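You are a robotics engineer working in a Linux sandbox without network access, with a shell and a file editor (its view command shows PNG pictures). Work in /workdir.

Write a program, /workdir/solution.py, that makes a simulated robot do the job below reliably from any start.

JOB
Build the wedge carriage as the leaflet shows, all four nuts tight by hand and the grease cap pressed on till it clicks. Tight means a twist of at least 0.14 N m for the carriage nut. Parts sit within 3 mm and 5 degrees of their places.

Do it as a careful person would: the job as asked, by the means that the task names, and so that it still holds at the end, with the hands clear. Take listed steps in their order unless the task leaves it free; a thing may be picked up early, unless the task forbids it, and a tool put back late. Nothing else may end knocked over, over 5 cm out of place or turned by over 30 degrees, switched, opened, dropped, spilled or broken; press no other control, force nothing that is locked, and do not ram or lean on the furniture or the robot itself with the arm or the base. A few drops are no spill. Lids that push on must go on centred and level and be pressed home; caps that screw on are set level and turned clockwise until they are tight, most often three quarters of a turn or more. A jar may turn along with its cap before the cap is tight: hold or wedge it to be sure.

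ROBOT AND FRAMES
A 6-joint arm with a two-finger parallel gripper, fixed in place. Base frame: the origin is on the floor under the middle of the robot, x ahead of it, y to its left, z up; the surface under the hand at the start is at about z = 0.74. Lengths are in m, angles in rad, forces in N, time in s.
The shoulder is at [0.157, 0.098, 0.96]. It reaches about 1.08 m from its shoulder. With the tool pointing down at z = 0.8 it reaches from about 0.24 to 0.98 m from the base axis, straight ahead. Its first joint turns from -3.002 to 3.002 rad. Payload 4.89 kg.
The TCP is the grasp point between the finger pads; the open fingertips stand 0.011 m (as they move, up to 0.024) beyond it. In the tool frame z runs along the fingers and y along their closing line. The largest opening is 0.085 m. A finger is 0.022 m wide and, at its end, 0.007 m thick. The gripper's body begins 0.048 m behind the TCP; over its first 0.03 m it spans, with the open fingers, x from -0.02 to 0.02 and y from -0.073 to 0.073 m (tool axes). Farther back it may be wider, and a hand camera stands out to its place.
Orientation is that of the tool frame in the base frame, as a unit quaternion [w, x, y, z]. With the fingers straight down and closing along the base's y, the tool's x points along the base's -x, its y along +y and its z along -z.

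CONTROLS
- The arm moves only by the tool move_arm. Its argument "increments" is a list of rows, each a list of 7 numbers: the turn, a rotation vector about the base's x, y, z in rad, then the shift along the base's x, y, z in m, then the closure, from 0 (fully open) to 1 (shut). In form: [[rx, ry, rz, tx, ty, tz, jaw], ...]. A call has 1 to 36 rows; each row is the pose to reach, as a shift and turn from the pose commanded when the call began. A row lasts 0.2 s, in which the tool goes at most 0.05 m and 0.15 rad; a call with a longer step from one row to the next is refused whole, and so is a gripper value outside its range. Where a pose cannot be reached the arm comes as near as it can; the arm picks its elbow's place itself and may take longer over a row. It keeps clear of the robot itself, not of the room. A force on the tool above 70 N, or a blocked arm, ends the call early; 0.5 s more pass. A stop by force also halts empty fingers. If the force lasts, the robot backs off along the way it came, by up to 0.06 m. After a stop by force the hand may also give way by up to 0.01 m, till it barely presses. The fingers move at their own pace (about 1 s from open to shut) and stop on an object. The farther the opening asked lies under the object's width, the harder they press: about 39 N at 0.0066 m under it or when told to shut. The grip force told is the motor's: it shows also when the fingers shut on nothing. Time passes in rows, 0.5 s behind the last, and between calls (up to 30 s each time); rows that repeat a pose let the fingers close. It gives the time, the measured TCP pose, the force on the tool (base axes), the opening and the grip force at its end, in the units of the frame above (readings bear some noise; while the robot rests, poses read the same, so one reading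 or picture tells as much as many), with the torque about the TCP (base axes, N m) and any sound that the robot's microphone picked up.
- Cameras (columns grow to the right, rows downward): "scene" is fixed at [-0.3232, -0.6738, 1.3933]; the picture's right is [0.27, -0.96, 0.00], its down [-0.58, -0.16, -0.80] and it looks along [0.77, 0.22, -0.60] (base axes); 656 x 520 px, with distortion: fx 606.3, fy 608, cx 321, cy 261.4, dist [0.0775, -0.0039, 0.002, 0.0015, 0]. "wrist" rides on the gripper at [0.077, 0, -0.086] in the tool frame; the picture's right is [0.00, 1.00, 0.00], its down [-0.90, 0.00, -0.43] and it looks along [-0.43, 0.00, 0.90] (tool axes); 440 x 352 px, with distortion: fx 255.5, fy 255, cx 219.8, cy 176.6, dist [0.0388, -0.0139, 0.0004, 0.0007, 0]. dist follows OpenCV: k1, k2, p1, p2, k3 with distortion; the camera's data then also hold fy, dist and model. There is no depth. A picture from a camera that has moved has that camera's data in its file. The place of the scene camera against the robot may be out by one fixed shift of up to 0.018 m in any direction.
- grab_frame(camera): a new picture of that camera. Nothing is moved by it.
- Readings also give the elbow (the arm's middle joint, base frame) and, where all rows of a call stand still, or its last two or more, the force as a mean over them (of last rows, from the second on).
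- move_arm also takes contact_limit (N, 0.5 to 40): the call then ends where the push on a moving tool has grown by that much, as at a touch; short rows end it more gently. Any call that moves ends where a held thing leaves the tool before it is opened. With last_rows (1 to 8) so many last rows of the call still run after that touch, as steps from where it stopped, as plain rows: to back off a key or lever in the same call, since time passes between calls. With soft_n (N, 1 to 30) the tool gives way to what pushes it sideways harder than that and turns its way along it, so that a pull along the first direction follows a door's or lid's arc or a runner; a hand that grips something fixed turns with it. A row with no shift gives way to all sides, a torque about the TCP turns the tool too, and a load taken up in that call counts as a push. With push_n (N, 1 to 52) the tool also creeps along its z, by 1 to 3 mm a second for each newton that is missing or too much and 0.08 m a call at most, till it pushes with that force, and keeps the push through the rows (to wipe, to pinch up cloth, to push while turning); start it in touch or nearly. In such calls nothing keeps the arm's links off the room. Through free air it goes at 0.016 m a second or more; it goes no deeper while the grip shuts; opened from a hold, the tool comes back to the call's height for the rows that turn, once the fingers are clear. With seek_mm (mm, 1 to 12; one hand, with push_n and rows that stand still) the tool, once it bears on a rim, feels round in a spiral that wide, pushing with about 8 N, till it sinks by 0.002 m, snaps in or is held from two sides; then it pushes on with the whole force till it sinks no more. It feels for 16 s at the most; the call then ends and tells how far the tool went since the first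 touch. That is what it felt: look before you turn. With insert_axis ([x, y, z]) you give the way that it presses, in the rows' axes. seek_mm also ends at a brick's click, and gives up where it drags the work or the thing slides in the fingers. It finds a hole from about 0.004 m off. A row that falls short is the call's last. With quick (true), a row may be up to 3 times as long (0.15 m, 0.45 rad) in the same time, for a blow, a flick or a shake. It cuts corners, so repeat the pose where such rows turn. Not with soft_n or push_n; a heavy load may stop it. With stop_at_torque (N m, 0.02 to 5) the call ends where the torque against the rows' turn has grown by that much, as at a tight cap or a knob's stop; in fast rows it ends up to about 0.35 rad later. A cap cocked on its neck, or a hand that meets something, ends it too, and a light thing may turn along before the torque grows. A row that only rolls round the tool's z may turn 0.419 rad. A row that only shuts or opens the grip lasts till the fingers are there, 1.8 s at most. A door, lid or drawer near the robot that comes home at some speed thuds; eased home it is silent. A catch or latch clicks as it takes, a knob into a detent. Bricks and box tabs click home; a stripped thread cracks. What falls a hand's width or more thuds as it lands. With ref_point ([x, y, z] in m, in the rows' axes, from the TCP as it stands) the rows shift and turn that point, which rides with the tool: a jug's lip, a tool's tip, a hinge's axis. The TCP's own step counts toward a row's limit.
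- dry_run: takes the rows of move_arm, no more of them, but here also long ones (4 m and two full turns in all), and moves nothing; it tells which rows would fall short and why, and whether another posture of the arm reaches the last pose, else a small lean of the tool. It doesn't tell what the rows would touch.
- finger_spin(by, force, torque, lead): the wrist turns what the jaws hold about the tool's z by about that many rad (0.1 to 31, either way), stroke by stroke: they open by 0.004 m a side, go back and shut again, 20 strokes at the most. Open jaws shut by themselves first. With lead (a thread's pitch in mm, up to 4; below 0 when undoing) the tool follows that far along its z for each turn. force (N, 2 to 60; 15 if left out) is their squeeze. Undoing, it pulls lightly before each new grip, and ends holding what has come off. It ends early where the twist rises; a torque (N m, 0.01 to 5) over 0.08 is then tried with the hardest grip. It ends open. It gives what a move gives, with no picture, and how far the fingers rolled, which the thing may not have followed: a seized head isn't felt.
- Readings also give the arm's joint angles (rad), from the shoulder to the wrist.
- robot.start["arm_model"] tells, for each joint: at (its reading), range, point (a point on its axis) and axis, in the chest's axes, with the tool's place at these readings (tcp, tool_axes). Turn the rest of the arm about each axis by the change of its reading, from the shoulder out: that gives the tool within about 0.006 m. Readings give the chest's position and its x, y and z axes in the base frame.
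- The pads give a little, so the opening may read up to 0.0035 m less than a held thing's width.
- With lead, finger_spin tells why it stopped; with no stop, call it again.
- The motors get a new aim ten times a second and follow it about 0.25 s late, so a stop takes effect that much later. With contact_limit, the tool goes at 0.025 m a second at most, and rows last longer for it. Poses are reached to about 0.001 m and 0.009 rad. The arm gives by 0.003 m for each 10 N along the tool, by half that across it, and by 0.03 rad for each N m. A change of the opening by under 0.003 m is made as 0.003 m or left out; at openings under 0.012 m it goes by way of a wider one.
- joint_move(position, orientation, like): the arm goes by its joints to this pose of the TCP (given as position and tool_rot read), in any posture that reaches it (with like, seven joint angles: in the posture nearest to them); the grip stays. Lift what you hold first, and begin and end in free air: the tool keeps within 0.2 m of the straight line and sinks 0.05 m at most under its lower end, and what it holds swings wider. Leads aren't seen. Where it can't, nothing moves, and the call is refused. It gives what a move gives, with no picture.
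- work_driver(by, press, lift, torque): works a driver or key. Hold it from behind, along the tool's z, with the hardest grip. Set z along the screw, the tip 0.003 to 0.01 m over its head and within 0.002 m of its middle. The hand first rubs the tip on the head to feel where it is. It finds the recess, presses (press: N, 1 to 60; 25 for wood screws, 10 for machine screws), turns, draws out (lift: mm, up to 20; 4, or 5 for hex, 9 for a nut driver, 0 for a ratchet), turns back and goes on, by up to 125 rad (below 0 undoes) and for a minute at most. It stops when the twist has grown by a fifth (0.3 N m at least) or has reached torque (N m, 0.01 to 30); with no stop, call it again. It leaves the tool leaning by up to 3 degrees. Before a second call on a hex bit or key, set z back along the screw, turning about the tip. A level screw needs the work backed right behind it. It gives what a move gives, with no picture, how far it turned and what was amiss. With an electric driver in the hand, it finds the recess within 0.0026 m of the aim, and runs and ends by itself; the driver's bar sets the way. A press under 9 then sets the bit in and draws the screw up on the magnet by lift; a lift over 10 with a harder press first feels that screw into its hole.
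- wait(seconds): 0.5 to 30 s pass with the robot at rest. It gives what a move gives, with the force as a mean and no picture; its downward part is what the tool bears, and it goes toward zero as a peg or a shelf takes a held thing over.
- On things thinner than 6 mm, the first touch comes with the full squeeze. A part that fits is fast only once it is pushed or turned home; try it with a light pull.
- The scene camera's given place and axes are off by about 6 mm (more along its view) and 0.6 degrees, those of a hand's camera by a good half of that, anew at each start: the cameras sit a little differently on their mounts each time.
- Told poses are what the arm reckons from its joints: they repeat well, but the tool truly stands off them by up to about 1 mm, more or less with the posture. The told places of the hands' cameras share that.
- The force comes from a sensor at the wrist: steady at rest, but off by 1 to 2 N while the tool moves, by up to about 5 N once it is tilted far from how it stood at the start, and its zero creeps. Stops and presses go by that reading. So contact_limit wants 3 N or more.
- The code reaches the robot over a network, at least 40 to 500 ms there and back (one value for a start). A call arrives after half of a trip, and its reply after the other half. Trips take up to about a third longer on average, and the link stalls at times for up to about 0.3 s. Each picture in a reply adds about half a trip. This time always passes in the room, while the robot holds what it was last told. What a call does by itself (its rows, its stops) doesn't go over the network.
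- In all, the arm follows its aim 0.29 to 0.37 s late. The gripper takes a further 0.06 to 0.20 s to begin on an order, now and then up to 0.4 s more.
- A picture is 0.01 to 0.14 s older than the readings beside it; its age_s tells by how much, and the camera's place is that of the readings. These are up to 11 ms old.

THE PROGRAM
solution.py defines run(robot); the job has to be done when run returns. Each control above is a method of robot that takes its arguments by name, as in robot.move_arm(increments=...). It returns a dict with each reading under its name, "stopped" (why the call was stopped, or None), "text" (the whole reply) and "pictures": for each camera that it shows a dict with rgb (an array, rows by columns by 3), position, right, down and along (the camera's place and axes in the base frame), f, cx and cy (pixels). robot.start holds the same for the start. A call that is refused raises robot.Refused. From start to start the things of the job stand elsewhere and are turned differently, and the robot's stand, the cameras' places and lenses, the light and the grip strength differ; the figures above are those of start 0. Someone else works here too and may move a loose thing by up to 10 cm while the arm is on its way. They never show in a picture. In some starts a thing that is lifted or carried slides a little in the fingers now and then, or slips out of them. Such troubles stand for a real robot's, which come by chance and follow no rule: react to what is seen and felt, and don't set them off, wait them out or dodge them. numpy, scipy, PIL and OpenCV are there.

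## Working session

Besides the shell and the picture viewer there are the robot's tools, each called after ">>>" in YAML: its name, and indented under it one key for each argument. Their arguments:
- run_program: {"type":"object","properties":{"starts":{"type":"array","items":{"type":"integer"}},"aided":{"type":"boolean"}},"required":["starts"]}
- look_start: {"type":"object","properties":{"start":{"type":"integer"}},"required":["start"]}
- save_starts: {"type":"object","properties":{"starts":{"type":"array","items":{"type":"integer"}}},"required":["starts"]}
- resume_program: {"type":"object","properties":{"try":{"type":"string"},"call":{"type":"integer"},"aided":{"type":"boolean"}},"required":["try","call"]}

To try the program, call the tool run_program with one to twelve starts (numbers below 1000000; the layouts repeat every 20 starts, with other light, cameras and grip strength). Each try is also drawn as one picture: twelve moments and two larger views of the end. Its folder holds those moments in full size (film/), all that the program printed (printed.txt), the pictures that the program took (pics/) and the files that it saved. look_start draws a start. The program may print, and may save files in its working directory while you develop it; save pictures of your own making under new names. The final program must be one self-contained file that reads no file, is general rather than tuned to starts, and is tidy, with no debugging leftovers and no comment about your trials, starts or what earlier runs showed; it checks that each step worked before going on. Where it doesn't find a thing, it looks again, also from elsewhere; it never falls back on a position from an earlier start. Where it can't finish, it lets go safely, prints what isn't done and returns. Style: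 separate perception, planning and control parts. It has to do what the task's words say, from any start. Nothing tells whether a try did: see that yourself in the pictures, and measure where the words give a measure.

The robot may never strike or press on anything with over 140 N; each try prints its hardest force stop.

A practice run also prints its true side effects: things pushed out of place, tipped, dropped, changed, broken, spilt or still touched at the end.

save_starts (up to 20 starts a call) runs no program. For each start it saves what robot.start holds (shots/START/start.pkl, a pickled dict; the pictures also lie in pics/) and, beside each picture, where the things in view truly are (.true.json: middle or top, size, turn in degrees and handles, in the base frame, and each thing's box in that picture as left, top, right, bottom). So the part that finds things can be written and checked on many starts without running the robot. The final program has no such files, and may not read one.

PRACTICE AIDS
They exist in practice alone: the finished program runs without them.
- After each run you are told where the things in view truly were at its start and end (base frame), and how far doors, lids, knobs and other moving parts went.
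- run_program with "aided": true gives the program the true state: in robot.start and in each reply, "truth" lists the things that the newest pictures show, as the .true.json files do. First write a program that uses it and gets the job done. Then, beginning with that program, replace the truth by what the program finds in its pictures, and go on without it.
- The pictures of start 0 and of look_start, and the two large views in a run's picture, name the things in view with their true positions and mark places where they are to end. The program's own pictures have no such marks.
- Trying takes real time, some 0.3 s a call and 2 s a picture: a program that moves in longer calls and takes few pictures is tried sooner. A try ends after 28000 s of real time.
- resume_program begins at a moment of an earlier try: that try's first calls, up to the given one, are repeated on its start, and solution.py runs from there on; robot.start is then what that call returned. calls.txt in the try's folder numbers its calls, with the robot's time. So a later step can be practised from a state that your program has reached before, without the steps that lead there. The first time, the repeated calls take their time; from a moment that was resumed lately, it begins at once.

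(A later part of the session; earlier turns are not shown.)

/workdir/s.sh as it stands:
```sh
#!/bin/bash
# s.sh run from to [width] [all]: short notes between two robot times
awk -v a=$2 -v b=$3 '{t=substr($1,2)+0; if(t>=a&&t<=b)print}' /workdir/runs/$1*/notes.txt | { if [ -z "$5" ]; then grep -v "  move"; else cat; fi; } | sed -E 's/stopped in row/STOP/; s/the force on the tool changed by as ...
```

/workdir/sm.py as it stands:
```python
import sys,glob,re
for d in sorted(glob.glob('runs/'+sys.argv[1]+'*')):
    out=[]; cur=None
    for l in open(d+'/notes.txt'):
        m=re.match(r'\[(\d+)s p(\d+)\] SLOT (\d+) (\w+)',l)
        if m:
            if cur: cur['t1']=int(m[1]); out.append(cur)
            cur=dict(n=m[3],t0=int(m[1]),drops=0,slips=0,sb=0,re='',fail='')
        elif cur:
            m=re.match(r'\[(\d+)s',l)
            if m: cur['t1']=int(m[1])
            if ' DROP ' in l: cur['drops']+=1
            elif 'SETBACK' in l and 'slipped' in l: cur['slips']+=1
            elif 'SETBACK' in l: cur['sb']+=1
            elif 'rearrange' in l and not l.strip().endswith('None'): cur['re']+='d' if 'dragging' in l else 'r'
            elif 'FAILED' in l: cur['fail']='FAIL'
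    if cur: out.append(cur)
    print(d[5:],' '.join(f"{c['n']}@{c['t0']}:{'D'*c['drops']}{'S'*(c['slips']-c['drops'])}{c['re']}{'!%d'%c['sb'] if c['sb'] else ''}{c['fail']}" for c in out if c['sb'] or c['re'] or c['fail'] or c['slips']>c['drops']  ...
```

>>> run_program:
  starts: [437,426,435,436,433,429]
  aided: true

```text
start 437: the program ran to its end; ended at 4394 s after 1823 calls; force stops 0; side effects: none; picture: runs/030_start437/film.png
truly, at the start (base frame, m): carriage plate middle [0.416, -0.472, 0.769], turned -131.0 degrees; wear pad middle [0.621, -0.244, 0.746], turned -39.0 degrees; dowel pin middle [0.347, -0.346, 0.754], turned -177.0 degrees; brass shim middle [0.214, -0.66, 0.763], turned -45.0 degrees; spacer bar middle [0.472, -0.241, 0.749], turned -152.0 degrees; keeper bar middle [0.696, -0.349, 0.745], turned 61.0 degrees; thick washer middle [0.197, -0.524, 0.764], turned -135.0 degrees; thick washer middle [0.158, -0.564, 0.764], turned -135.0 degrees; wear pad middle [0.702, -0.099, 0.746], turned 55.0 degrees; dowel pin middle [0.249, -0.757, 0.754], turned 146.0 degrees; brass shim middle [0.252, -0.698, 0.763], turned -45.0 degrees; spacer bar middle [0.522, -0.168, 0.749], turned -137.0 degrees; keeper bar middle [0.562, -0.04, 0.745], turned 144.0 degrees; thick washer middle [0.118, -0.603, 0.764], turned -135.0 degrees; thick washer middle [0.078, -0.643, 0.764], turned -135.0 degrees; flanged bush middle [0.117, -0.687, 0.765], turned 152.0 degrees
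truly, at the end (base frame, m): carriage plate middle [0.416, -0.472, 0.769], turned -131.0 degrees; wear pad middle [0.445, -0.401, 0.757], turned -131.0 degrees; keeper bar middle [0.463, -0.379, 0.78], turned 49.0 degrees; thick washer middle [0.504, -0.405, 0.787], turned -161.0 degrees; thick washer middle [0.363, -0.568, 0.787], turned 101.0 degrees; wear pad middle [0.35, -0.509, 0.757], turned 49.0 degrees; spacer bar middle [0.469, -0.374, 0.766], turned -131.0 degrees; keeper bar middle [0.332, -0.531, 0.78], turned -131.0 degrees; thick washer middle [0.432, -0.342, 0.787], turned 18.0 degrees; flanged bush middle [0.473, -0.521, 0.752], turned 13.0 degrees; carriage nut middle [0.432, -0.342, 0.795], turned -133.0 degrees; carriage nut middle [0.363, -0.568, 0.795], turned 164.0 degrees; carriage nut middle [0.504, -0.405, 0.795], turned -78.0 degrees; grease cap middle [0.449, -0.548, 0.767], turned -21.0 degrees; leaflet middle [0.562, -0.641, 0.873], turned -135.0 degrees; carriage parts board middle [0.171, -0.617, 0.755], turned -135.0 degrees

start 426: the program ran to its end; ended at 4726 s after 2138 calls; force stops 0; side effects: none; picture: runs/030_start426/film.png
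truly, at the start (base frame, m): carriage plate middle [0.466, -0.515, 0.769], turned -124.0 degrees; wear pad middle [0.634, -0.357, 0.746], turned -29.0 degrees; dowel pin middle [0.147, -0.797, 0.754], turned 39.0 degrees; brass shim middle [0.297, -0.738, 0.763], turned -44.0 degrees; spacer bar middle [0.638, -0.171, 0.749], turned -158.0 degrees; keeper bar middle [0.785, -0.131, 0.745], turned -163.0 degrees; thick washer middle [0.279, -0.603, 0.764], turned -134.0 degrees; thick washer middle [0.24, -0.643, 0.764], turned -134.0 degrees; wear pad middle [0.756, -0.458, 0.746], turned -36.0 degrees; dowel pin middle [0.346, -0.423, 0.754], turned 44.0 degrees; brass shim middle [0.336, -0.776, 0.763], turned -44.0 degrees; spacer bar middle [0.451, -0.249, 0.749], turned 146.0 degrees; keeper bar middle [0.561, -0.281, 0.745], turned -47.0 degrees; thick washer middle [0.2, -0.683, 0.764], turned -134.0 degrees; thick washer middle [0.161, -0.723, 0.764], turned -134.0 degrees; flanged bush middle [0.299, -0.388, 0.751], turned -16.0 degrees
truly, at the end (base frame, m): carriage plate middle [0.466, -0.515, 0.769], turned -124.0 degrees; wear pad middle [0.406, -0.561, 0.757], turned 56.0 degrees; spacer bar middle [0.386, -0.591, 0.766], turned -124.0 degrees; keeper bar middle [0.501, -0.418, 0.78], turned 56.0 degrees; thick washer middle [0.466, -0.384, 0.787], turned -92.0 degrees; thick washer middle [0.327, -0.588, 0.742], turned 73.0 degrees; wear pad middle [0.486, -0.442, 0.757], turned -124.0 degrees; dowel pin middle [0.498, -0.667, 0.745], turned -148.0 degrees; keeper bar middle [0.39, -0.585, 0.78], turned -124.0 degrees; thick washer middle [0.346, -0.564, 0.787], turned -78.0 degrees; thick washer middle [0.546, -0.438, 0.787], turned -78.0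 degrees; flanged bush middle [0.529, -0.557, 0.752], turned -109.0 degrees; carriage nut middle [0.264, -0.432, 0.745], turned -148.0 degrees; carriage nut middle [0.193, -0.517, 0.745], turned -19.0 degrees; carriage nut middle [0.132, -0.611, 0.748], turned -122.0 degrees; carriage nut middle [0.01, -0.652, 0.745], turned 76.0 degrees
FAILED 3 dowel pin
FAILED 13 washer

start 435: the program ran to its end; ended at 3829 s after 1444 calls; force stops 0; side effects: none; picture: runs/030_start435/film.png
truly, at the start (base frame, m): carriage plate middle [0.551, -0.523, 0.769], turned 127.0 degrees; wear pad middle [0.695, -0.155, 0.746], turned -151.0 degrees; dowel pin middle [0.433, -0.605, 0.754], turned -179.0 degrees; brass shim middle [0.356, -0.73, 0.763], turned -45.0 degrees; spacer bar middle [0.488, -0.324, 0.749], turned -49.0 degrees; keeper bar middle [0.953, -0.355, 0.745], turned -16.0 degrees; thick washer middle [0.339, -0.595, 0.764], turned -135.0 degrees; thick washer middle [0.299, -0.634, 0.764], turned -135.0 degrees; wear pad middle [0.847, -0.507, 0.746], turned -150.0 degrees; dowel pin middle [0.526, -0.765, 0.754], turned 25.0 degrees; brass shim middle [0.394, -0.769, 0.763], turned -45.0 degrees; spacer bar middle [0.64, -0.314, 0.749], turned -18.0 degrees; keeper bar middle [0.905, -0.178, 0.745], turned 151.0 degrees; thick washer middle [0.26, -0.674, 0.764], turned -135.0 degrees; thick washer middle [0.22, -0.713, 0.764], turned -135.0 degrees; flanged bush middle [0.323, -0.436, 0.751], turned 83.0 degrees
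truly, at the end (base frame, m): carriage plate middle [0.551, -0.523, 0.769], turned 127.0 degrees; wear pad middle [0.528, -0.451, 0.757], turned -53.0 degrees; spacer bar middle [0.506, -0.422, 0.766], turned -53.0 degrees; keeper bar middle [0.631, -0.589, 0.78], turned -53.0 degrees; thick washer middle [0.467, -0.451, 0.787], turned 165.0 degrees; thick washer middle [0.544, -0.393, 0.787], turned 106.0 degrees; wear pad middle [0.614, -0.566, 0.757], turned 127.0 degrees; brass shim middle [0.636, -0.595, 0.757], turned -53.0 degrees; spacer bar middle [0.636, -0.595, 0.766], turned 127.0 degrees; keeper bar middle [0.511, -0.429, 0.78], turned 127.0 degrees; thick washer middle [0.674, -0.566, 0.787], turned -101.0 degrees; flanged bush middle [0.491, -0.569, 0.752], turned 41.0 degrees; carriage nut middle [0.544, -0.393, 0.795], turned 92.0 degrees; carriage nut middle [0.674, -0.566, 0.795], turned -25.0 degrees; carriage nut middle [0.467, -0.451, 0.795], turned -31.0 degrees; grease cap middle [0.469, -0.54, 0.767], turned 82.0 degrees

start 436: the program ran to its end; ended at 5108 s after 2253 calls; force stops 0; side effects: none; picture: runs/030_start436/film.png
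truly, at the start (base frame, m): carriage plate middle [0.456, -0.484, 0.769], turned -135.0 degrees; wear pad middle [0.49, -0.228, 0.746], turned 153.0 degrees; dowel pin middle [0.552, -0.645, 0.754], turned -153.0 degrees; brass shim middle [0.304, -0.741, 0.763], turned -47.0 degrees; spacer bar middle [0.802, -0.307, 0.749], turned -122.0 degrees; keeper bar middle [0.628, -0.168, 0.745], turned -152.0 degrees; thick washer middle [0.291, -0.605, 0.764], turned -137.0 degrees; thick washer middle [0.25, -0.643, 0.764], turned -137.0 degrees; wear pad middle [0.713, -0.413, 0.746], turned -116.0 degrees; dowel pin middle [0.152, -0.53, 0.754], turned -165.0 degrees; brass shim middle [0.341, -0.78, 0.763], turned -47.0 degrees; spacer bar middle [0.616, -0.29, 0.749], turned 53.0 degrees; keeper bar middle [0.771, -0.073, 0.745], turned -166.0 degrees; thick washer middle [0.209, -0.681, 0.764], turned -137.0 degrees; thick washer middle [0.168, -0.72, 0.764], turned -137.0 degrees; flanged bush middle [0.387, -0.628, 0.756], turned -49.0 degrees
truly, at the end (base frame, m): carriage plate middle [0.456, -0.484, 0.769], turned -135.0 degrees; wear pad middle [0.489, -0.416, 0.757], turned -135.0 degrees; brass shim middle [0.362, -0.543, 0.757], turned -135.0 degrees; spacer bar middle [0.515, -0.39, 0.766], turned -135.0 degrees; keeper bar middle [0.509, -0.396, 0.78], turned 45.0 degrees; thick washer middle [0.328, -0.509, 0.787], turned -100.0 degrees; thick washer middle [0.549, -0.424, 0.787], turned 147.0 degrees; brass shim middle [0.515, -0.391, 0.757], turned 45.0 degrees; spacer bar middle [0.362, -0.543, 0.766], turned -135.0 degrees; keeper bar middle [0.368, -0.538, 0.78], turned -135.0 degrees; thick washer middle [0.396, -0.577, 0.787], turned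 -92.0 degrees; thick washer middle [0.481, -0.356, 0.787], turned 155.0 degrees; flanged bush middle [0.509, -0.538, 0.752], turned 153.0 degrees; carriage nut middle [0.549, -0.424, 0.795], turned 98.0 degrees; carriage nut middle [0.481, -0.356, 0.795], turned -17.0 degrees; carriage nut middle [0.328, -0.509, 0.795], turned -78.0 degrees
FAILED 19 grease cap

start 433: the program ran to its end; ended at 3937 s after 1490 calls; force stops 0; side effects: none; picture: runs/030_start433/film.png
truly, at the start (base frame, m): carriage plate middle [0.612, -0.42, 0.769], turned -135.0 degrees; wear pad middle [0.898, -0.217, 0.746], turned 152.0 degrees; dowel pin middle [0.74, -0.54, 0.754], turned -20.0 degrees; brass shim middle [0.474, -0.681, 0.763], turned -44.0 degrees; spacer bar middle [0.848, -0.398, 0.749], turned -35.0 degrees; keeper bar middle [0.763, -0.247, 0.745], turned -50.0 degrees; thick washer middle [0.455, -0.545, 0.764], turned -134.0 degrees; thick washer middle [0.416, -0.586, 0.764], turned -134.0 degrees; wear pad middle [0.954, -0.271, 0.746], turned -27.0 degrees; dowel pin middle [0.478, -0.829, 0.745], turned -106.0 degrees; brass shim middle [0.513, -0.718, 0.763], turned -44.0 degrees; spacer bar middle [0.665, -0.171, 0.749], turned 83.0 degrees; keeper bar middle [0.838, -0.084, 0.745], turned -175.0 degrees; thick washer middle [0.377, -0.626, 0.764], turned -134.0 degrees; thick washer middle [0.338, -0.666, 0.764], turned -134.0 degrees; flanged bush middle [0.382, -0.364, 0.751], turned -66.0 degrees
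truly, at the end (base frame, m): carriage plate middle [0.611, -0.42, 0.769], turned -135.0 degrees; wear pad middle [0.543, -0.453, 0.757], turned -135.0 degrees; spacer bar middle [0.671, -0.326, 0.766], turned -135.0 degrees; keeper bar middle [0.523, -0.473, 0.78], turned -135.0 degrees; thick washer middle [0.704, -0.36, 0.787], turned 112.0 degrees; thick washer middle [0.637, -0.293, 0.787], turned -2.0 degrees; wear pad middle [0.645, -0.351, 0.757], turned -135.0 degrees; spacer bar middle [0.518, -0.478, 0.766], turned 45.0 degrees; keeper bar middle [0.665, -0.332, 0.78], turned 45.0 degrees; thick washer middle [0.551, -0.512, 0.787], turned -110.0 degrees; thick washer middle [0.484, -0.445, 0.787], turned -22.0 degrees; flanged bush middle [0.664, -0.473, 0.752], turned -139.0 degrees; carriage nut middle [0.551, -0.513, 0.795], turned -21.0 degrees; carriage nut middle [0.704, -0.36, 0.795], turned 99.0 degrees; carriage nut middle [0.637, -0.292, 0.795], turned 102.0 degrees; carriage nut middle [0.483, -0.444, 0.795], turned 101.0 degrees

start 429: the program ran to its end; ended at 1998 s after 1045 calls; force stops 0; side effects: none; picture: runs/030_start429/film.png
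truly, at the start (base frame, m): carriage plate middle [0.55, -0.51, 0.769], turned -132.0 degrees; wear pad middle [0.911, -0.332, 0.746], turned -34.0 degrees; dowel pin middle [0.116, -0.761, 0.754], turned 36.0 degrees; brass shim middle [0.365, -0.759, 0.763], turned -48.0 degrees; spacer bar middle [0.668, -0.36, 0.749], turned -134.0 degrees; keeper bar middle [0.693, -0.251, 0.745], turned -97.0 degrees; thick washer middle [0.356, -0.622, 0.764], turned -138.0 degrees; thick washer middle [0.314, -0.66, 0.764], turned -138.0 degrees; wear pad middle [0.813, -0.506, 0.746], turned -37.0 degrees; dowel pin middle [0.621, -0.678, 0.754], turned 173.0 degrees; brass shim middle [0.401, -0.799, 0.763], turned -48.0 degrees; spacer bar middle [0.481, -0.362, 0.749], turned 136.0 degrees; keeper bar middle [0.813, -0.15, 0.745], turned -92.0 degrees; thick washer middle [0.273, -0.697, 0.764], turned -138.0 degrees; thick washer middle [0.231, -0.734, 0.764], turned -138.0 degrees; flanged bush middle [0.207, -0.842, 0.751], turned 14.0 degrees
truly, at the end (base frame, m): carriage plate middle [0.55, -0.51, 0.769], turned -132.0 degrees; wear pad middle [0.483, -0.546, 0.757], turned -132.0 degrees; dowel pin middle [0.459, -0.573, 0.758], turned -8.0 degrees; brass shim middle [0.611, -0.358, 0.741], turned -136.0 degrees; spacer bar middle [0.668, -0.36, 0.749], turned -134.0 degrees; keeper bar middle [0.693, -0.251, 0.745], turned -97.0 degrees; thick washer middle [0.314, -0.66, 0.764], turned -138.0 degrees; wear pad middle [0.58, -0.44, 0.757], turned 48.0 degrees; dowel pin middle [0.604, -0.413, 0.758], turned 14.0 degrees; brass shim middle [0.604, -0.413, 0.757], turned 48.0 degrees; spacer bar middle [0.481, -0.362, 0.749], turned 136.0 degrees;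 keeper bar middle [0.813, -0.15, 0.745], turned -92.0 degrees; thick washer middle [0.273, -0.697, 0.764], turned -138.0 degrees; thick washer middle [0.231, -0.734, 0.764], turned -138.0 degrees; flanged bush middle [0.605, -0.56, 0.752], turned 136.0 degrees; carriage nut middle [0.317, -0.729, 0.759], turned -179.0 degrees
FAILED 5 brass shim
```

```bash
cd /workdir; python sm.py 030 | cut -c1-230
```

```text
030_start426 2@369:Dr 3@758:DdrrrrrFAIL 5@2077:Dr 6@2234:Dr 9@2625:Dr 10@2786:Dr 12@3038:D!1 13@3147:rr!9FAIL 19@4587:Dr | drops 14 slots 16 end 4726
030_start429 2@276:Dr 4@506:Dd!1 5@648:!11FAIL 18@1439:Dr 19@1584:DDrrrrrrr | drops 5 slots 8 end 1998
030_start433 0@144:Dd 2@363:Dr!1 3@607:DSr 4@805:DSrr 8@1245:D 9@1533:Dd 11@1782:Dd!1 12@1920:Dr 15@2290:S!1 16@2631:!1 19@3501:Drrrrrrrr!1 | drops 14 slots 20 end 3937
030_start435 0@138:Dd 1@293:Dd!1 2@431:Drr!1 8@1103:d 13@1526:Dr 15@2110:DSr 16@2433:Dr!2 17@3175:Dr 18@3461:Drr 19@3691:Dr | drops 17 slots 20 end 3829
030_start436 2@326:Dr!1 3@572:Ddddrrrrrrr!1 4@1756:Dr 7@2083:Dr 10@2440:D!1 12@2678:Dr 15@3149:DS 18@3919:Dr 19@4084:Drrrrrrdrrrrr!1FAIL | drops 15 slots 20 end 5108
030_start437 1@217:D!1 2@429:Dr 3@815:Dr 8@1299:Dr 9@1442:Dr 11@1682:Ddd 12@1849:D!2 13@1988:d!4 14@2214:Ddr!1 15@2573:DSr 16@2945:Drrr 17@3377:Drddr 18@4003:Dr 19@4154:DDr | drops 18 slots 20 end 4394
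```

```bash
cd /workdir && ./s.sh 030_start426 758 2077 210 | grep -v "closed\|reached\|plate \[\|slide" | sed -E 's/dowel pin //; s/0\.([0-9]{3})[0-9]/.\1/g' | grep -v "search 0.19" | cut -c1-175 | head -70
```

```text
[758s p133] pressed -0.1 [-4.9 7.5 48.7]
[758s p133] SLOT 3 real 768 cpu 114
[771s p136] search 0.06 0.85@0(.345,-.422,.754) 0.40@90(.394,-.426,.745) TRUE (.346,-.423,.754)@0
[785s p137] picked w .009 at [-0.12 -0.33 23.5 ] fit [ 0.8 -0. 0. 0. 0. 0. ] 0.87 23 shift 1.4
[793s p137] DROP 2.00@0(.388,-.609,.826)
[793s p137] SETBACK the has slipped out of the fingers 
[817s p143] search 0.06 0.63@85(.363,-.557,.764) TRUE (.361,-.559,.761)@90
[832s p146] search 0.06 0.46@38(.525,-.548,.747) TRUE 
[832s p146] search 0.06 TRUE 
[858s p152] search 0.06 TRUE 
[872s p155] search 0.06 0.73@86(.361,-.559,.761) 0.53@0(.350,-.549,.769) 0.50@0(.385,-.590,.741) TRUE (.361,-.559,.761)@90
[887s p158] search 0.06 0.65@88(.361,-.555,.762) 0.44@68(.365,-.555,.774) TRUE (.361,-.559,.761)@90
[915s p164] search 0.06 TRUE 
[927s p167] search 0.06 TRUE 
[954s p173] search 0.06 0.62@89(.361,-.555,.763) TRUE (.361,-.559,.761)@90
[968s p176] search 0.06 0.55@88(.361,-.558,.758) 0.53@64(.352,-.554,.766) 0.40@79(.360,-.550,.771) TRUE (.361,-.559,.761)@90
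[981s p179] search 0.06 0.61@89(.360,-.559,.760) TRUE (.361,-.559,.761)@90
[1012s p185] search 0.06 0.59@88(.361,-.558,.758) 0.47@63(.364,-.555,.769) TRUE (.361,-.559,.761)@90
[1027s p188] search 0.06 0.40@90(.139,-.614,.759) TRUE 
[1055s p194] search 0.06 0.62@85(.360,-.559,.760) 0.45@66(.364,-.555,.768) TRUE (.361,-.559,.761)@90
[1070s p197] search 0.06 TRUE 
[1086s p200] search 0.06 TRUE 
[1086s p200] rearrange regrasp None
[1086s p200] rearrange dragging (array([ .361, -.555, .792]), array([ .014, -0.033 , 0. ]))
[1110s p200] dragged [ 14. -33. -4.] of [ 14. -33. 0.] [-1.3 1.4 7. ]
[1124s p203] search 0.06 0.65@86(.374,-.582,.760) TRUE (.375,-.583,.761)@90
[1153s p209] search 0.06 0.66@85(.374,-.582,.760) 0.56@54(.376,-.590,.749) 0.50@0(.374,-.569,.769) TRUE (.375,-.583,.761)@90
[1153s p209] rearrange regrasp w10 open18 lean0 roll0 mid[-12. 0. 22.] -> lean0 roll0 tilt85 low-2.8 at[ 0.492 -0.659]
[1182s p209] set down [ 0.2 -0. 1.6 2.6 -3.7 0.7] [-0.1 1.3 4.6] 2.00@85(.499,-.669,.744)
[1198s p212] search 0.06 0.68@90(.499,-.670,.745) TRUE (.499,-.670,.745)@90
[1198s p212] rearrange regrasp w10 open24 lean0 roll0 mid[12. 0. 21.] -> lean0 roll0 tilt90 low-1.2 at[ 0.506 -0.68 ]
[1226s p212] set down [ 0.5 -0. 1.7 -1.8 1. -1. ] [-0.1 -0.7 4.7] 2.00@90(.499,-.669,.745)
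[1242s p215] search 0.06 0.68@90(.498,-.669,.745) TRUE (.499,-.669,.745)@90
[1271s p221] search 0.06 0.70@90(.499,-.669,.745) TRUE (.499,-.669,.745)@90
[1271s p221] rearrange regrasp w10 open24 lean0 roll0 mid[ 5. 0. 21.] -> lean0 roll0 tilt90 low-1.2 at[ 0.502 -0.674]
[1299s p221] set down [-0.1 -0.2 1.6 -1. -1.8 -3.7] [-0.4 0.4 5.1] 2.00@90(.499,-.670,.745)
[1316s p224] search 0.06 0.65@90(.499,-.669,.745) TRUE (.499,-.670,.745)@90
[1344s p230] search 0.06 0.70@90(.499,-.670,.745) TRUE (.499,-.670,.745)@90
[1358s p233] search 0.06 TRUE 
[1370s p236] search 0.06 TRUE 
[1370s p236] rearrange dragging None
[1370s p236] rearrange regrasp w10 open24 lean0 roll0 mid[-2. -0. 21.] -> lean0 roll0 tilt90 low-1.2 at[ 0.498 -0.668]
[1396s p236] set down [ 0.2 -0.4 1.6 -1.1 -6.2 -2. ] [0. 1. 4.6] 2.00@91(.499,-.670,.745)
[1413s p239] search 0.06 0.69@90(.499,-.670,.745) TRUE (.499,-.670,.745)@90
[1444s p245] search 0.06 0.65@90(.499,-.670,.745) TRUE (.499,-.670,.745)@90
[1458s p248] search 0.06 TRUE 
[1528s p271] brass shim 0.95(0.336,-0.776,0.763) 0.95(0.297,-0.738,0.763) 0.56(0.336,-0.776,0.755) 0.56(0.297,-0.738,0.755)
[1528s p271] keeper bar 0.96(0.785,-0.131,0.745) 0.85(0.561,-0.281,0.745) 0.35(0.977,0.227,0.745) 0.31(-0.251,-0.441,0.745)
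[1528s p271] spacer bar 0.94(0.638,-0.171,0.749) 0.86(0.451,-0.249,0.749) 0.13(-0.054,-0.292,0.749) 0.13(0.169,-0.712,0.763)
[1528s p271] washer 0.98(0.200,-0.683,0.764) 0.96(0.239,-0.643,0.764) 0.96(0.279,-0.603,0.764) 0.95(0.161,-0.723,0.764) 0.61(0.162,-0.721,0.756) 0.48(0.239,-0.644,0.756)
[1528s p271] flanged bush 0.75(0.299,-0.388,0.751) L0.48(0.291,-0.810,0.770) L0.42(0.255,-0.776,0.770)
[1528s p271] nut 0.89(0.265,-0.431,0.745) 0.80(0.010,-0.652,0.745) L0.79(0.132,-0.611,0.748) 0.79(0.194,-0.516,0.745) L0.52(0.497,-0.666,0.748)
[1528s p271] grease cap 0.97(0.131,-0.676,0.760) L0.53(0.344,-0.697,0.760) L0.52(0.384,-0.736,0.760)
[1528s p271] L0.81(0.498,-0.670,0.745) 0.27(0.152,-0.731,0.768) 0.24(0.236,-0.660,0.768)
[1560s p274] search 0.06 0.66@90(.499,-.670,.745) TRUE (.499,-.670,.745)@90
[1591s p280] search 0.06 0.70@90(.499,-.670,.745) TRUE (.499,-.670,.745)@90
[1591s p280] rearrange regrasp w10 open24 lean20 roll0 mid[-3. -0. 23.] -> lean0 roll0 tilt110 low-4.0 at[ 0.497 -0.667]
[1620s p280] set down [ 0.6 -0.8 2.7 -2.7 -0.8 -1. ] [2.3 0.6 6.1] 2.00@110(.499,-.671,.748)
[1637s p283] search 0.06 0.66@90(.500,-.671,.745) TRUE (.500,-.671,.745)@90
[1668s p289] search 0.06 0.69@90(.500,-.671,.745) TRUE (.500,-.671,.745)@90
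[1683s p292] search 0.06 TRUE 
[1683s p292] search 0.06 TRUE 
[1752s p315] brass shim 0.96(0.297,-0.738,0.763) 0.94(0.336,-0.776,0.763) 0.56(0.297,-0.738,0.755) 0.56(0.336,-0.776,0.755)
[1752s p315] keeper bar 0.96(0.785,-0.130,0.745) 0.84(0.561,-0.281,0.745) 0.36(0.977,0.228,0.745) 0.25(-0.252,-0.442,0.745)
[1752s p315] spacer bar 0.93(0.638,-0.171,0.749) 0.91(0.452,-0.249,0.749) 0.13(-0.052,-0.292,0.749) 0.12(0.169,-0.713,0.763)
[1752s p315] washer 0.98(0.161,-0.723,0.764) 0.98(0.279,-0.602,0.764) 0.96(0.239,-0.643,0.764) 0.95(0.200,-0.683,0.764) 0.59(0.162,-0.721,0.756) 0.48(0.200,-0.681,0.756)
[1752s p315] flanged bush 0.77(0.298,-0.388,0.751) L0.48(0.290,-0.810,0.770) L0.43(0.257,-0.775,0.770)
[1752s p315] nut 0.83(0.010,-0.652,0.745) 0.78(0.194,-0.516,0.745) 0.77(0.264,-0.431,0.745) L0.76(0.132,-0.611,0.748) L0.51(0.503,-0.670,0.748) L0.41(0.140,-0.614,0.762)
[1752s p315] grease cap L0.96(0.131,-0.676,0.761) L0.52(0.384,-0.736,0.760) L0.48(0.337,-0.690,0.760)
[1752s p315] L0.84(0.499,-0.671,0.745) 0.29(0.150,-0.721,0.768) 0.25(0.280,-0.621,0.768)
```

```bash
cd /workdir && ./s.sh 030_start426 3038 4400 210 | grep -v "closed\|plate \[\|slide" | sed -E 's/washer //; s/0\.([0-9]{3})[0-9]/.\1/g; s/ skims.*//' | grep -v "^\S* \S* [a-zL]* *[a-z]* *L*0\.[0-9][0-9](" | cut -c1-150 | head -64
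```

```text
[3038s p485] touch True -0.01 [0.1 0.7 1.3]
[3038s p485] SLOT 12 real 3085 cpu 540
[3051s p488] search 0.06 0.92@0(.239,-.642,.764) 0.46@0(.201,-.685,.756) 0.41@0(.240,-.644,.756) TRUE (.240,-.643,.764)@0 (.200,-.683,.764)@0
[3060s p488] reached [-0.1 -0.3 0.1 -0. -2.8 -2.8] [0.1 0.4 1.9]
[3063s p489] picked w .024 at [ 0.3 -0.02 19.9 ] fit [-0.3 -0.1 0.9 0. 0. 0. ] 0.87 60 shift 0.7
[3070s p489] DROP 2.00@0(.343,-.565,.815)
[3070s p489] SETBACK the has slipped out of the fingers 
[3083s p492] search 0.19 0.83@0(.327,-.587,.742) 0.50@0(.156,-.722,.756) 0.43@0(.162,-.719,.764) TRUE (.466,-.384,.787)@180 (.327,-.588,.742)@180 (.20
[3093s p495] search 0.06 0.74@0(.327,-.587,.742) 0.45@51(.323,-.588,.749) TRUE (.327,-.588,.742)@180
[3093s p495] rearrange dragging None
[3093s p495] rearrange regrasp None
[3093s p495] SETBACK the can't be taken where it lies 
[3116s p498] search 0.06 0.92@0(.200,-.682,.764) 0.41@0(.200,-.684,.756) TRUE (.200,-.683,.764)@0
[3125s p498] reached [-0.2 -0.3 0.3 -2.8 0. 0. ] [-0.7 1. 1.4]
[3126s p499] picked w .024 at [ 0.33 0.16 20.1 ] fit [-0. 0. 0.7 0. 0. 0. ] 0.85 60 shift 0.8
[3135s p500] entering [0. 0.] False 10.0 inside 1.50000000000005 [-0.8 1.4 2.1]
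[3136s p500] down 4.2 [-0.8 0.5 1.6]
[3147s p500] touch True 0.09 [-0.6 0.3 2.7]
[3147s p500] SLOT 13 real 3194 cpu 553
[3159s p503] search 0.06 0.73@0(.327,-.588,.742) 0.52@51(.323,-.588,.749) TRUE (.327,-.588,.742)@180 (.346,-.564,.787)@0
[3159s p503] rearrange dragging None
[3159s p503] rearrange regrasp None
[3159s p503] SETBACK the can't be taken where it lies 
[3180s p506] search 0.06 0.71@0(.326,-.588,.742) TRUE (.327,-.588,.742)@180 (.346,-.564,.787)@0
[3180s p506] rearrange dragging None
[3180s p506] rearrange regrasp None
[3180s p506] SETBACK the can't be taken where it lies 
[3201s p509] search 0.06 0.80@0(.327,-.588,.742) 0.46@66(.321,-.588,.754) TRUE (.327,-.588,.742)@180 (.346,-.564,.787)@0
[3201s p509] rearrange regrasp None
[3201s p509] rearrange dragging None
[3201s p509] SETBACK the can't be taken where it lies 
[3220s p512] search 0.06 0.77@0(.326,-.588,.742) 0.54@55(.320,-.588,.749) TRUE (.327,-.588,.742)@180 (.346,-.564,.787)@0
[3235s p515] search 0.19 0.90@0(.326,-.587,.742) 0.71@59(.496,-.670,.752) 0.53@89(.319,-.581,.753) 0.48@0(.156,-.722,.756) TRUE (.466,-.384,.787)@180 
[3251s p518] search 0.06 0.75@0(.327,-.588,.742) 0.52@53(.320,-.588,.749) TRUE (.327,-.588,.742)@180 (.346,-.564,.787)@0
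[3267s p521] search 0.06 0.72@88(.498,-.669,.750) TRUE 
[3267s p521] rearrange regrasp w25 open39 lean40 roll0 mid[-4. 0. 19.] -> lean10 roll0 tilt138 low-1.3 at[ 0.495 -0.664]
[3284s p521] reached [0.1 0.1 0.2 2.1 1.9 3.2] [-1.7 4.9 2. ]
[3287s p521] SETBACK the isn't between the fingers as it should be 
[3300s p524] search 0.06 0.61@89(.497,-.667,.750) TRUE 
[3318s p527] search 0.19 0.64@82(.500,-.665,.754) 0.52@88(.458,-.613,.766) TRUE (.327,-.588,.742)@180 (.346,-.564,.787)@0 (.546,-.438,.787)@0
[3333s p530] search 0.06 0.68@88(.497,-.667,.751) TRUE 
[3349s p533] search 0.06 0.68@85(.497,-.667,.751) TRUE 
[3364s p536] search 0.06 0.64@90(.497,-.667,.750) TRUE 
[3364s p536] rearrange regrasp w25 open39 lean20 roll-0 mid[ 4. -0. 19.] -> lean30 roll0 tilt38 low-0.7 at[ 0.496 -0.675]
[3384s p536] reached [ 0.2 0.1 -0.1 1.1 -0.1 -2.4] [-1.8 2.5 1.6]
[3387s p536] SETBACK the isn't between the fingers as it should be 
[3400s p539] search 0.06 0.62@90(.496,-.665,.749) TRUE 
[3417s p542] search 0.19 0.66@86(.498,-.663,.754) 0.52@88(.458,-.612,.765) TRUE (.466,-.384,.787)@180 (.327,-.588,.742)@180 (.346,-.564,.787)@0 (.546,
[3433s p545] search 0.06 0.53@85(.493,-.658,.750) TRUE 
[3448s p548] search 0.06 0.68@87(.497,-.665,.750) TRUE 
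[3463s p551] search 0.06 0.59@90(.496,-.665,.750) TRUE 
[3558s p577] search 0.06 0.75@0(.327,-.588,.742) 0.54@58(.322,-.588,.751) TRUE (.327,-.588,.742)@180 (.346,-.564,.787)@0
[3573s p580] search 0.19 0.83@0(.326,-.587,.742) 0.63@75(.318,-.581,.754) 0.53@74(.331,-.593,.752) 0.46@0(.156,-.722,.756) TRUE (.466,-.384,.787)@180 
[3587s p583] search 0.06 0.76@0(.327,-.588,.742) 0.53@53(.323,-.588,.750) TRUE (.327,-.588,.742)@180 (.346,-.564,.787)@0
[3602s p586] search 0.06 0.80@0(.326,-.588,.742) 0.45@57(.320,-.587,.750) TRUE (.327,-.588,.742)@180 (.346,-.564,.787)@0
[3602s p586] rearrange dragging None
[3602s p586] rearrange regrasp None
[3602s p586] SETBACK the can't be taken where it lies 
[3620s p589] search 0.06 0.79@0(.327,-.588,.742) 0.51@35(.322,-.586,.747) TRUE (.327,-.588,.742)@180 (.346,-.564,.787)@0
[3634s p592] search 0.19 0.83@0(.326,-.587,.742) 0.60@68(.331,-.590,.757) 0.57@88(.319,-.580,.755) 0.57@0(.157,-.725,.756) TRUE (.466,-.384,.787)@180 
[3648s p595] search 0.06 0.73@0(.327,-.588,.742) 0.54@57(.322,-.588,.751) TRUE (.327,-.588,.742)@180 (.346,-.564,.787)@0
[3663s p598] search 0.06 0.79@0(.326,-.588,.742) 0.56@59(.322,-.589,.752) TRUE (.327,-.588,.742)@180 (.346,-.564,.787)@0
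[3676s p601] search 0.06 0.84@0(.327,-.588,.742) 0.54@62(.324,-.583,.753) TRUE (.327,-.588,.742)@180 (.346,-.564,.787)@0
[3676s p601] rearrange dragging None
```

```bash
cd /workdir && python k.py runs/030_start426 492,493,494,209,210,211 1.0 3; cat k.py | head -50
```

```text
"""k.py runDir i,j,k [scale] [cols] [crop x0,y0,x1,y1] -> tmp/a.png"""
import sys
from off import *
def kept(d,i):
    shot,tool,mount,width=pickle.load(open(f'{d}/kept/{i}.pkl','rb')); return Picture(shot,tool,mount,width)
if __name__=='__main__':
    d=sys.argv[1]; idx=[int(i) for i in sys.argv[2].split(',')]
    s=float(sys.argv[3]) if len(sys.argv)>3 else 1; cols=int(sys.argv[4]) if len(sys.argv)>4 else 3
    ims=[]
    for i in idx:
        im=show(kept(d,i),[],s,dim=len(sys.argv)>6)
        if len(sys.argv)>5:
            x0,y0,x1,y1=[int(int(v)*s) for v in sys.argv[5].split(',')]; im=im[y0:y1,x0:x1].copy()
        cv2.putText(im,str(i),(5,20),0,0.7,(0,255,255),2); ims.append(im)
    cv2.imwrite('tmp/a.png',tile(ims,cols))
```

View /workdir/tmp/a.png

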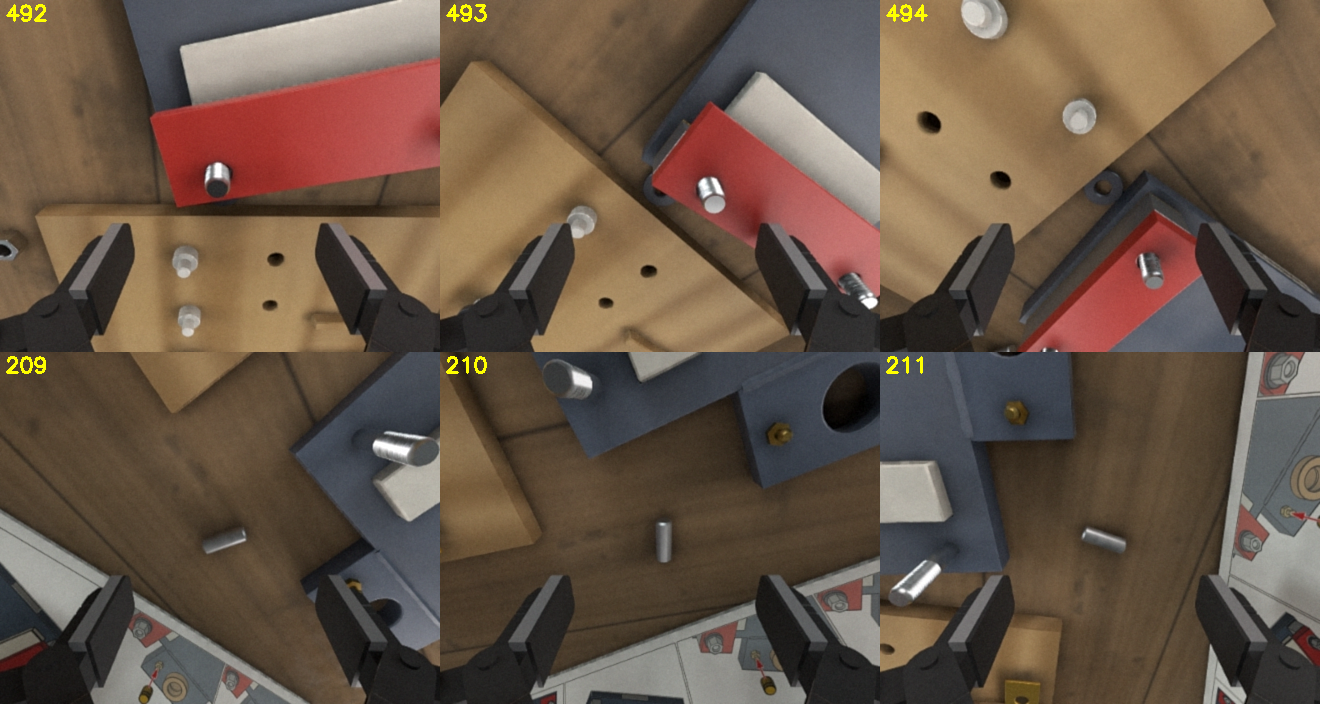

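```bash
cd /workdir && ./s.sh 030_start429 506 1439 230 | grep -v "closed\|plate \[\|slide" | sed -E 's/brass shim //; s/0\.([0-9]{3})[0-9]/.\1/g; s/ skims.*//' | grep -v "^\S* \S* [a-zL]* *[a-z]* *L*0\.[0-9][0-9](" | cut -c1-150 | head -48
```

```text
[506s p78] pressed 0.2 [-5.8 10. 49.5]
[506s p78] SLOT 4 real 551 cpu 33
[519s p81] search 0.08 0.96@0(.365,-.758,.762) 0.57@0(.365,-.758,.754) 0.46@0(.402,-.801,.754) 0.43@0(.457,-.749,.762) TRUE (.365,-.759,.763)@0 (.401,
[527s p81] reached [-0.3 -0.2 0.3 1.9 0.7 5.6] [ 0.4 -0.1 0.3]
[529s p82] picked w .025 at [ 0.18 0.07 19.85] fit [ 0. -0.1 0.3 0.2 -5.9 -3.6] 0.99 248 shift 0.6
[540s p82] DROP 2.00@33(.600,-.402,.848)
[540s p82] SETBACK the has slipped out of the fingers 
[553s p85] search 0.19 0.94@0(.622,-.378,.740) TRUE (.623,-.378,.741)@180
[563s p88] search 0.08 0.95@0(.622,-.378,.740) TRUE (.623,-.378,.741)@180
[563s p88] rearrange dragging (array([ .622, -.378, .765]), array([-.011, 0.021 , 0. ]))
[582s p88] dragged [-11. 20. -5.] of [-12. 21. 0.] [ 1.6 -2.4 12.9]
[596s p91] search 0.08 0.98@0(.611,-.357,.740) 0.41@0(.663,-.412,.740) TRUE (.611,-.358,.741)@180
[596s p91] rearrange dragging None
[596s p91] rearrange regrasp None
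[596s p91] SETBACK the can't be taken where it lies 
[610s p94] search 0.08 0.99@0(.401,-.799,.762) 0.59@0(.401,-.799,.754) 0.44@0(.457,-.749,.762) TRUE (.401,-.799,.763)@0
[619s p94] reached [-0.5 0.4 -1. 0.4 4.5 3.4] [-0.1 -0.4 -0.2]
[621s p95] picked w .025 at [ 0.19 0.67 19.25] fit [-0.2 -0. 0.3 0.1 -3.5 -1.3] 0.98 248 shift 0.4
[632s p96] entering [0. 0.] False 38.7 inside 40.0 [-0.2 -0.4 -0.3]
[635s p97] down 11.6 [ 0.2 -0.6 0.1]
[648s p97] touch True 0.3 [ 0.3 -0.5 1.1]
[648s p97] SLOT 5 real 693 cpu 39
[660s p100] search 0.08 0.96@0(.610,-.357,.740) 0.41@0(.558,-.303,.740) TRUE (.611,-.358,.741)@180 (.604,-.413,.757)@0
[660s p100] rearrange dragging None
[660s p100] rearrange regrasp None
[660s p100] SETBACK the can't be taken where it lies 
[672s p103] search 0.08 0.97@0(.611,-.357,.740) TRUE (.611,-.358,.741)@180 (.604,-.413,.757)@0
[672s p103] rearrange dragging None
[672s p103] rearrange regrasp None
[672s p103] SETBACK the can't be taken where it lies 
[683s p106] search 0.08 0.97@0(.611,-.357,.740) TRUE (.611,-.358,.741)@180 (.604,-.413,.757)@0
[683s p106] rearrange regrasp None
[683s p106] rearrange dragging None
[683s p106] SETBACK the can't be taken where it lies 
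[694s p109] search 0.08 0.96@0(.610,-.357,.740) TRUE (.611,-.358,.741)@180 (.604,-.413,.757)@0
[694s p109] rearrange dragging None
[694s p109] rearrange regrasp None
[694s p109] SETBACK the can't be taken where it lies 
[706s p112] search 0.08 0.96@0(.611,-.357,.740) TRUE (.611,-.358,.741)@180 (.604,-.413,.757)@0
[706s p112] rearrange dragging None
[706s p112] rearrange regrasp None
[706s p112] SETBACK the can't be taken where it lies 
[717s p115] search 0.08 0.96@0(.611,-.357,.740) 0.41@0(.559,-.302,.740) TRUE (.611,-.358,.741)@180 (.604,-.413,.757)@0
[717s p115] rearrange regrasp None
[717s p115] rearrange dragging None
[717s p115] SETBACK the can't be taken where it lies 
[728s p118] search 0.08 0.96@0(.610,-.357,.740) TRUE (.611,-.358,.741)@180 (.604,-.413,.757)@0
[728s p118] rearrange dragging None
```

```bash
cd /workdir && ./s.sh 030_start436 4084 5200 230 | grep -v "closed\|plate \[\|slide\|reached" | sed -E 's/grease cap //; s/0\.([0-9]{3})[0-9]/.\1/g; s/ skims.*//; s/\[ *-?[0-9. -]*\] \[[^]]*\] 2.00//' | grep -v "^\S* \S* [a-zL]* *[a-z]* *L*0\.[0-9][0-9](" | cut -c1-140 | head -52
```

```text
[4084s p514] pressed 0.13 [-6.9 13. 50.6]
[4084s p514] SLOT 19 real 5599 cpu 494
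[4096s p517] search 0.06 0.96@0(.183,-.829,.746) TRUE 
[4107s p518] picked w .012 at [ 0.18 0.24 21.8 ] fit [-0.5 0.1 0.6 0. 0. 0. ] 0.86 43 shift 0.2
[4114s p518] DROP 2.00@0(.227,-.805,.818)
[4114s p518] SETBACK the has slipped out of the fingers 
[4126s p521] search 0.19 0.91@90(.228,-.842,.746) TRUE 
[4139s p524] search 0.06 0.91@89(.228,-.842,.745) TRUE 
[4139s p524] rearrange regrasp w13 open18 lean10 roll-1 mid[ 7. -0. 23.] -> lean0 roll0 tilt90 low-4.0 at[ 0.092 -0.817]
[4163s p524] set down @90(.091,-.808,.746)
[4179s p527] search 0.06 0.91@90(.091,-.810,.746) TRUE 
[4179s p527] rearrange regrasp w13 open27 lean0 roll0 mid[ 4. 0. 19.] -> lean0 roll0 tilt90 low-0.7 at[ 0.09 -0.813]
[4200s p527] set down @90(.091,-.809,.746)
[4214s p530] search 0.06 0.89@90(.092,-.810,.745) TRUE 
[4214s p530] rearrange regrasp w13 open27 lean0 roll0 mid[-4. -0. 19.] -> lean0 roll0 tilt90 low-0.7 at[ 0.092 -0.805]
[4239s p530] set down @90(.092,-.809,.745)
[4255s p533] search 0.06 0.94@90(.089,-.809,.745) TRUE 
[4255s p533] rearrange dragging None
[4255s p533] rearrange regrasp w13 open27 lean0 roll-0 mid[-4. -0. 19.] -> lean0 roll0 tilt90 low-0.7 at[ 0.09 -0.806]
[4280s p533] set down @90(.091,-.809,.745)
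[4295s p536] search 0.06 0.97@90(.092,-.809,.746) TRUE 
[4295s p536] rearrange regrasp w13 open27 lean0 roll0 mid[ 4. -0. 19.] -> lean0 roll0 tilt90 low-0.7 at[ 0.094 -0.813]
[4317s p536] set down @90(.091,-.809,.746)
[4332s p539] search 0.06 0.89@89(.091,-.810,.745) TRUE 
[4332s p539] rearrange regrasp w13 open27 lean20 roll0 mid[-7. -0. 21.] -> lean0 roll0 tilt69 low-4.0 at[ 0.092 -0.802]
[4358s p539] set down @69(.091,-.810,.747)
[4374s p542] search 0.06 0.95@88(.087,-.814,.745) TRUE 
[4374s p542] rearrange dragging (array([ .087, -.814, .776]), array([-.000, 0.006 , 0. ]))
[4391s p542] dragged [-0. 4. -2.] of [-1. 6. 0.] [ 3.5 -1.6 5.1]
[4405s p545] search 0.06 0.90@88(.087,-.813,.745) TRUE 
[4405s p545] rearrange regrasp w13 open27 lean0 roll0 mid[ 7. 0. 19.] -> lean0 roll0 tilt88 low-0.9 at[ 0.099 -0.813]
[4431s p545] set down @88(.092,-.809,.745)
[4435s p545] SETBACK the couldn't be put right 
[4446s p548] search 0.06 0.93@90(.092,-.809,.746) TRUE 
[4456s p551] search 0.19 0.93@90(.092,-.809,.746) TRUE 
[4466s p554] search 0.06 0.92@90(.092,-.809,.746) TRUE 
[4466s p554] rearrange regrasp w13 open27 lean0 roll0 mid[-0. 0. 19.] -> lean0 roll0 tilt90 low-0.7 at[ 0.092 -0.809]
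[4488s p554] set down @90(.091,-.809,.746)
[4503s p557] search 0.06 0.98@90(.092,-.808,.746) TRUE 
[4503s p557] rearrange dragging None
[4503s p557] rearrange regrasp w13 open27 lean0 roll0 mid[-7. 0. 19.] -> lean0 roll0 tilt90 low-0.7 at[ 0.098 -0.805]
[4529s p557] set down @90(.091,-.809,.746)
[4543s p560] search 0.06 0.96@90(.091,-.809,.746) TRUE 
[4553s p563] search 0.19 0.85@90(.091,-.809,.746) TRUE 
[4563s p566] search 0.06 0.94@90(.091,-.809,.745) TRUE 
[4563s p566] rearrange regrasp w13 open27 lean20 roll-0 mid[-7. 0. 19.] -> lean0 roll0 tilt110 low-2.5 at[ 0.099 -0.809]
[4590s p566] set down @110(.091,-.809,.748)
[4604s p569] search 0.06 0.98@90(.086,-.808,.746) TRUE 
[4614s p572] search 0.19 0.97@90(.086,-.808,.746) TRUE 
[4624s p575] search 0.06 0.96@90(.086,-.808,.746) TRUE 
[4700s p601] search 0.06 0.97@90(.086,-.808,.746) TRUE 
[4710s p604] search 0.19 0.98@90(.086,-.808,.746) TRUE 
```

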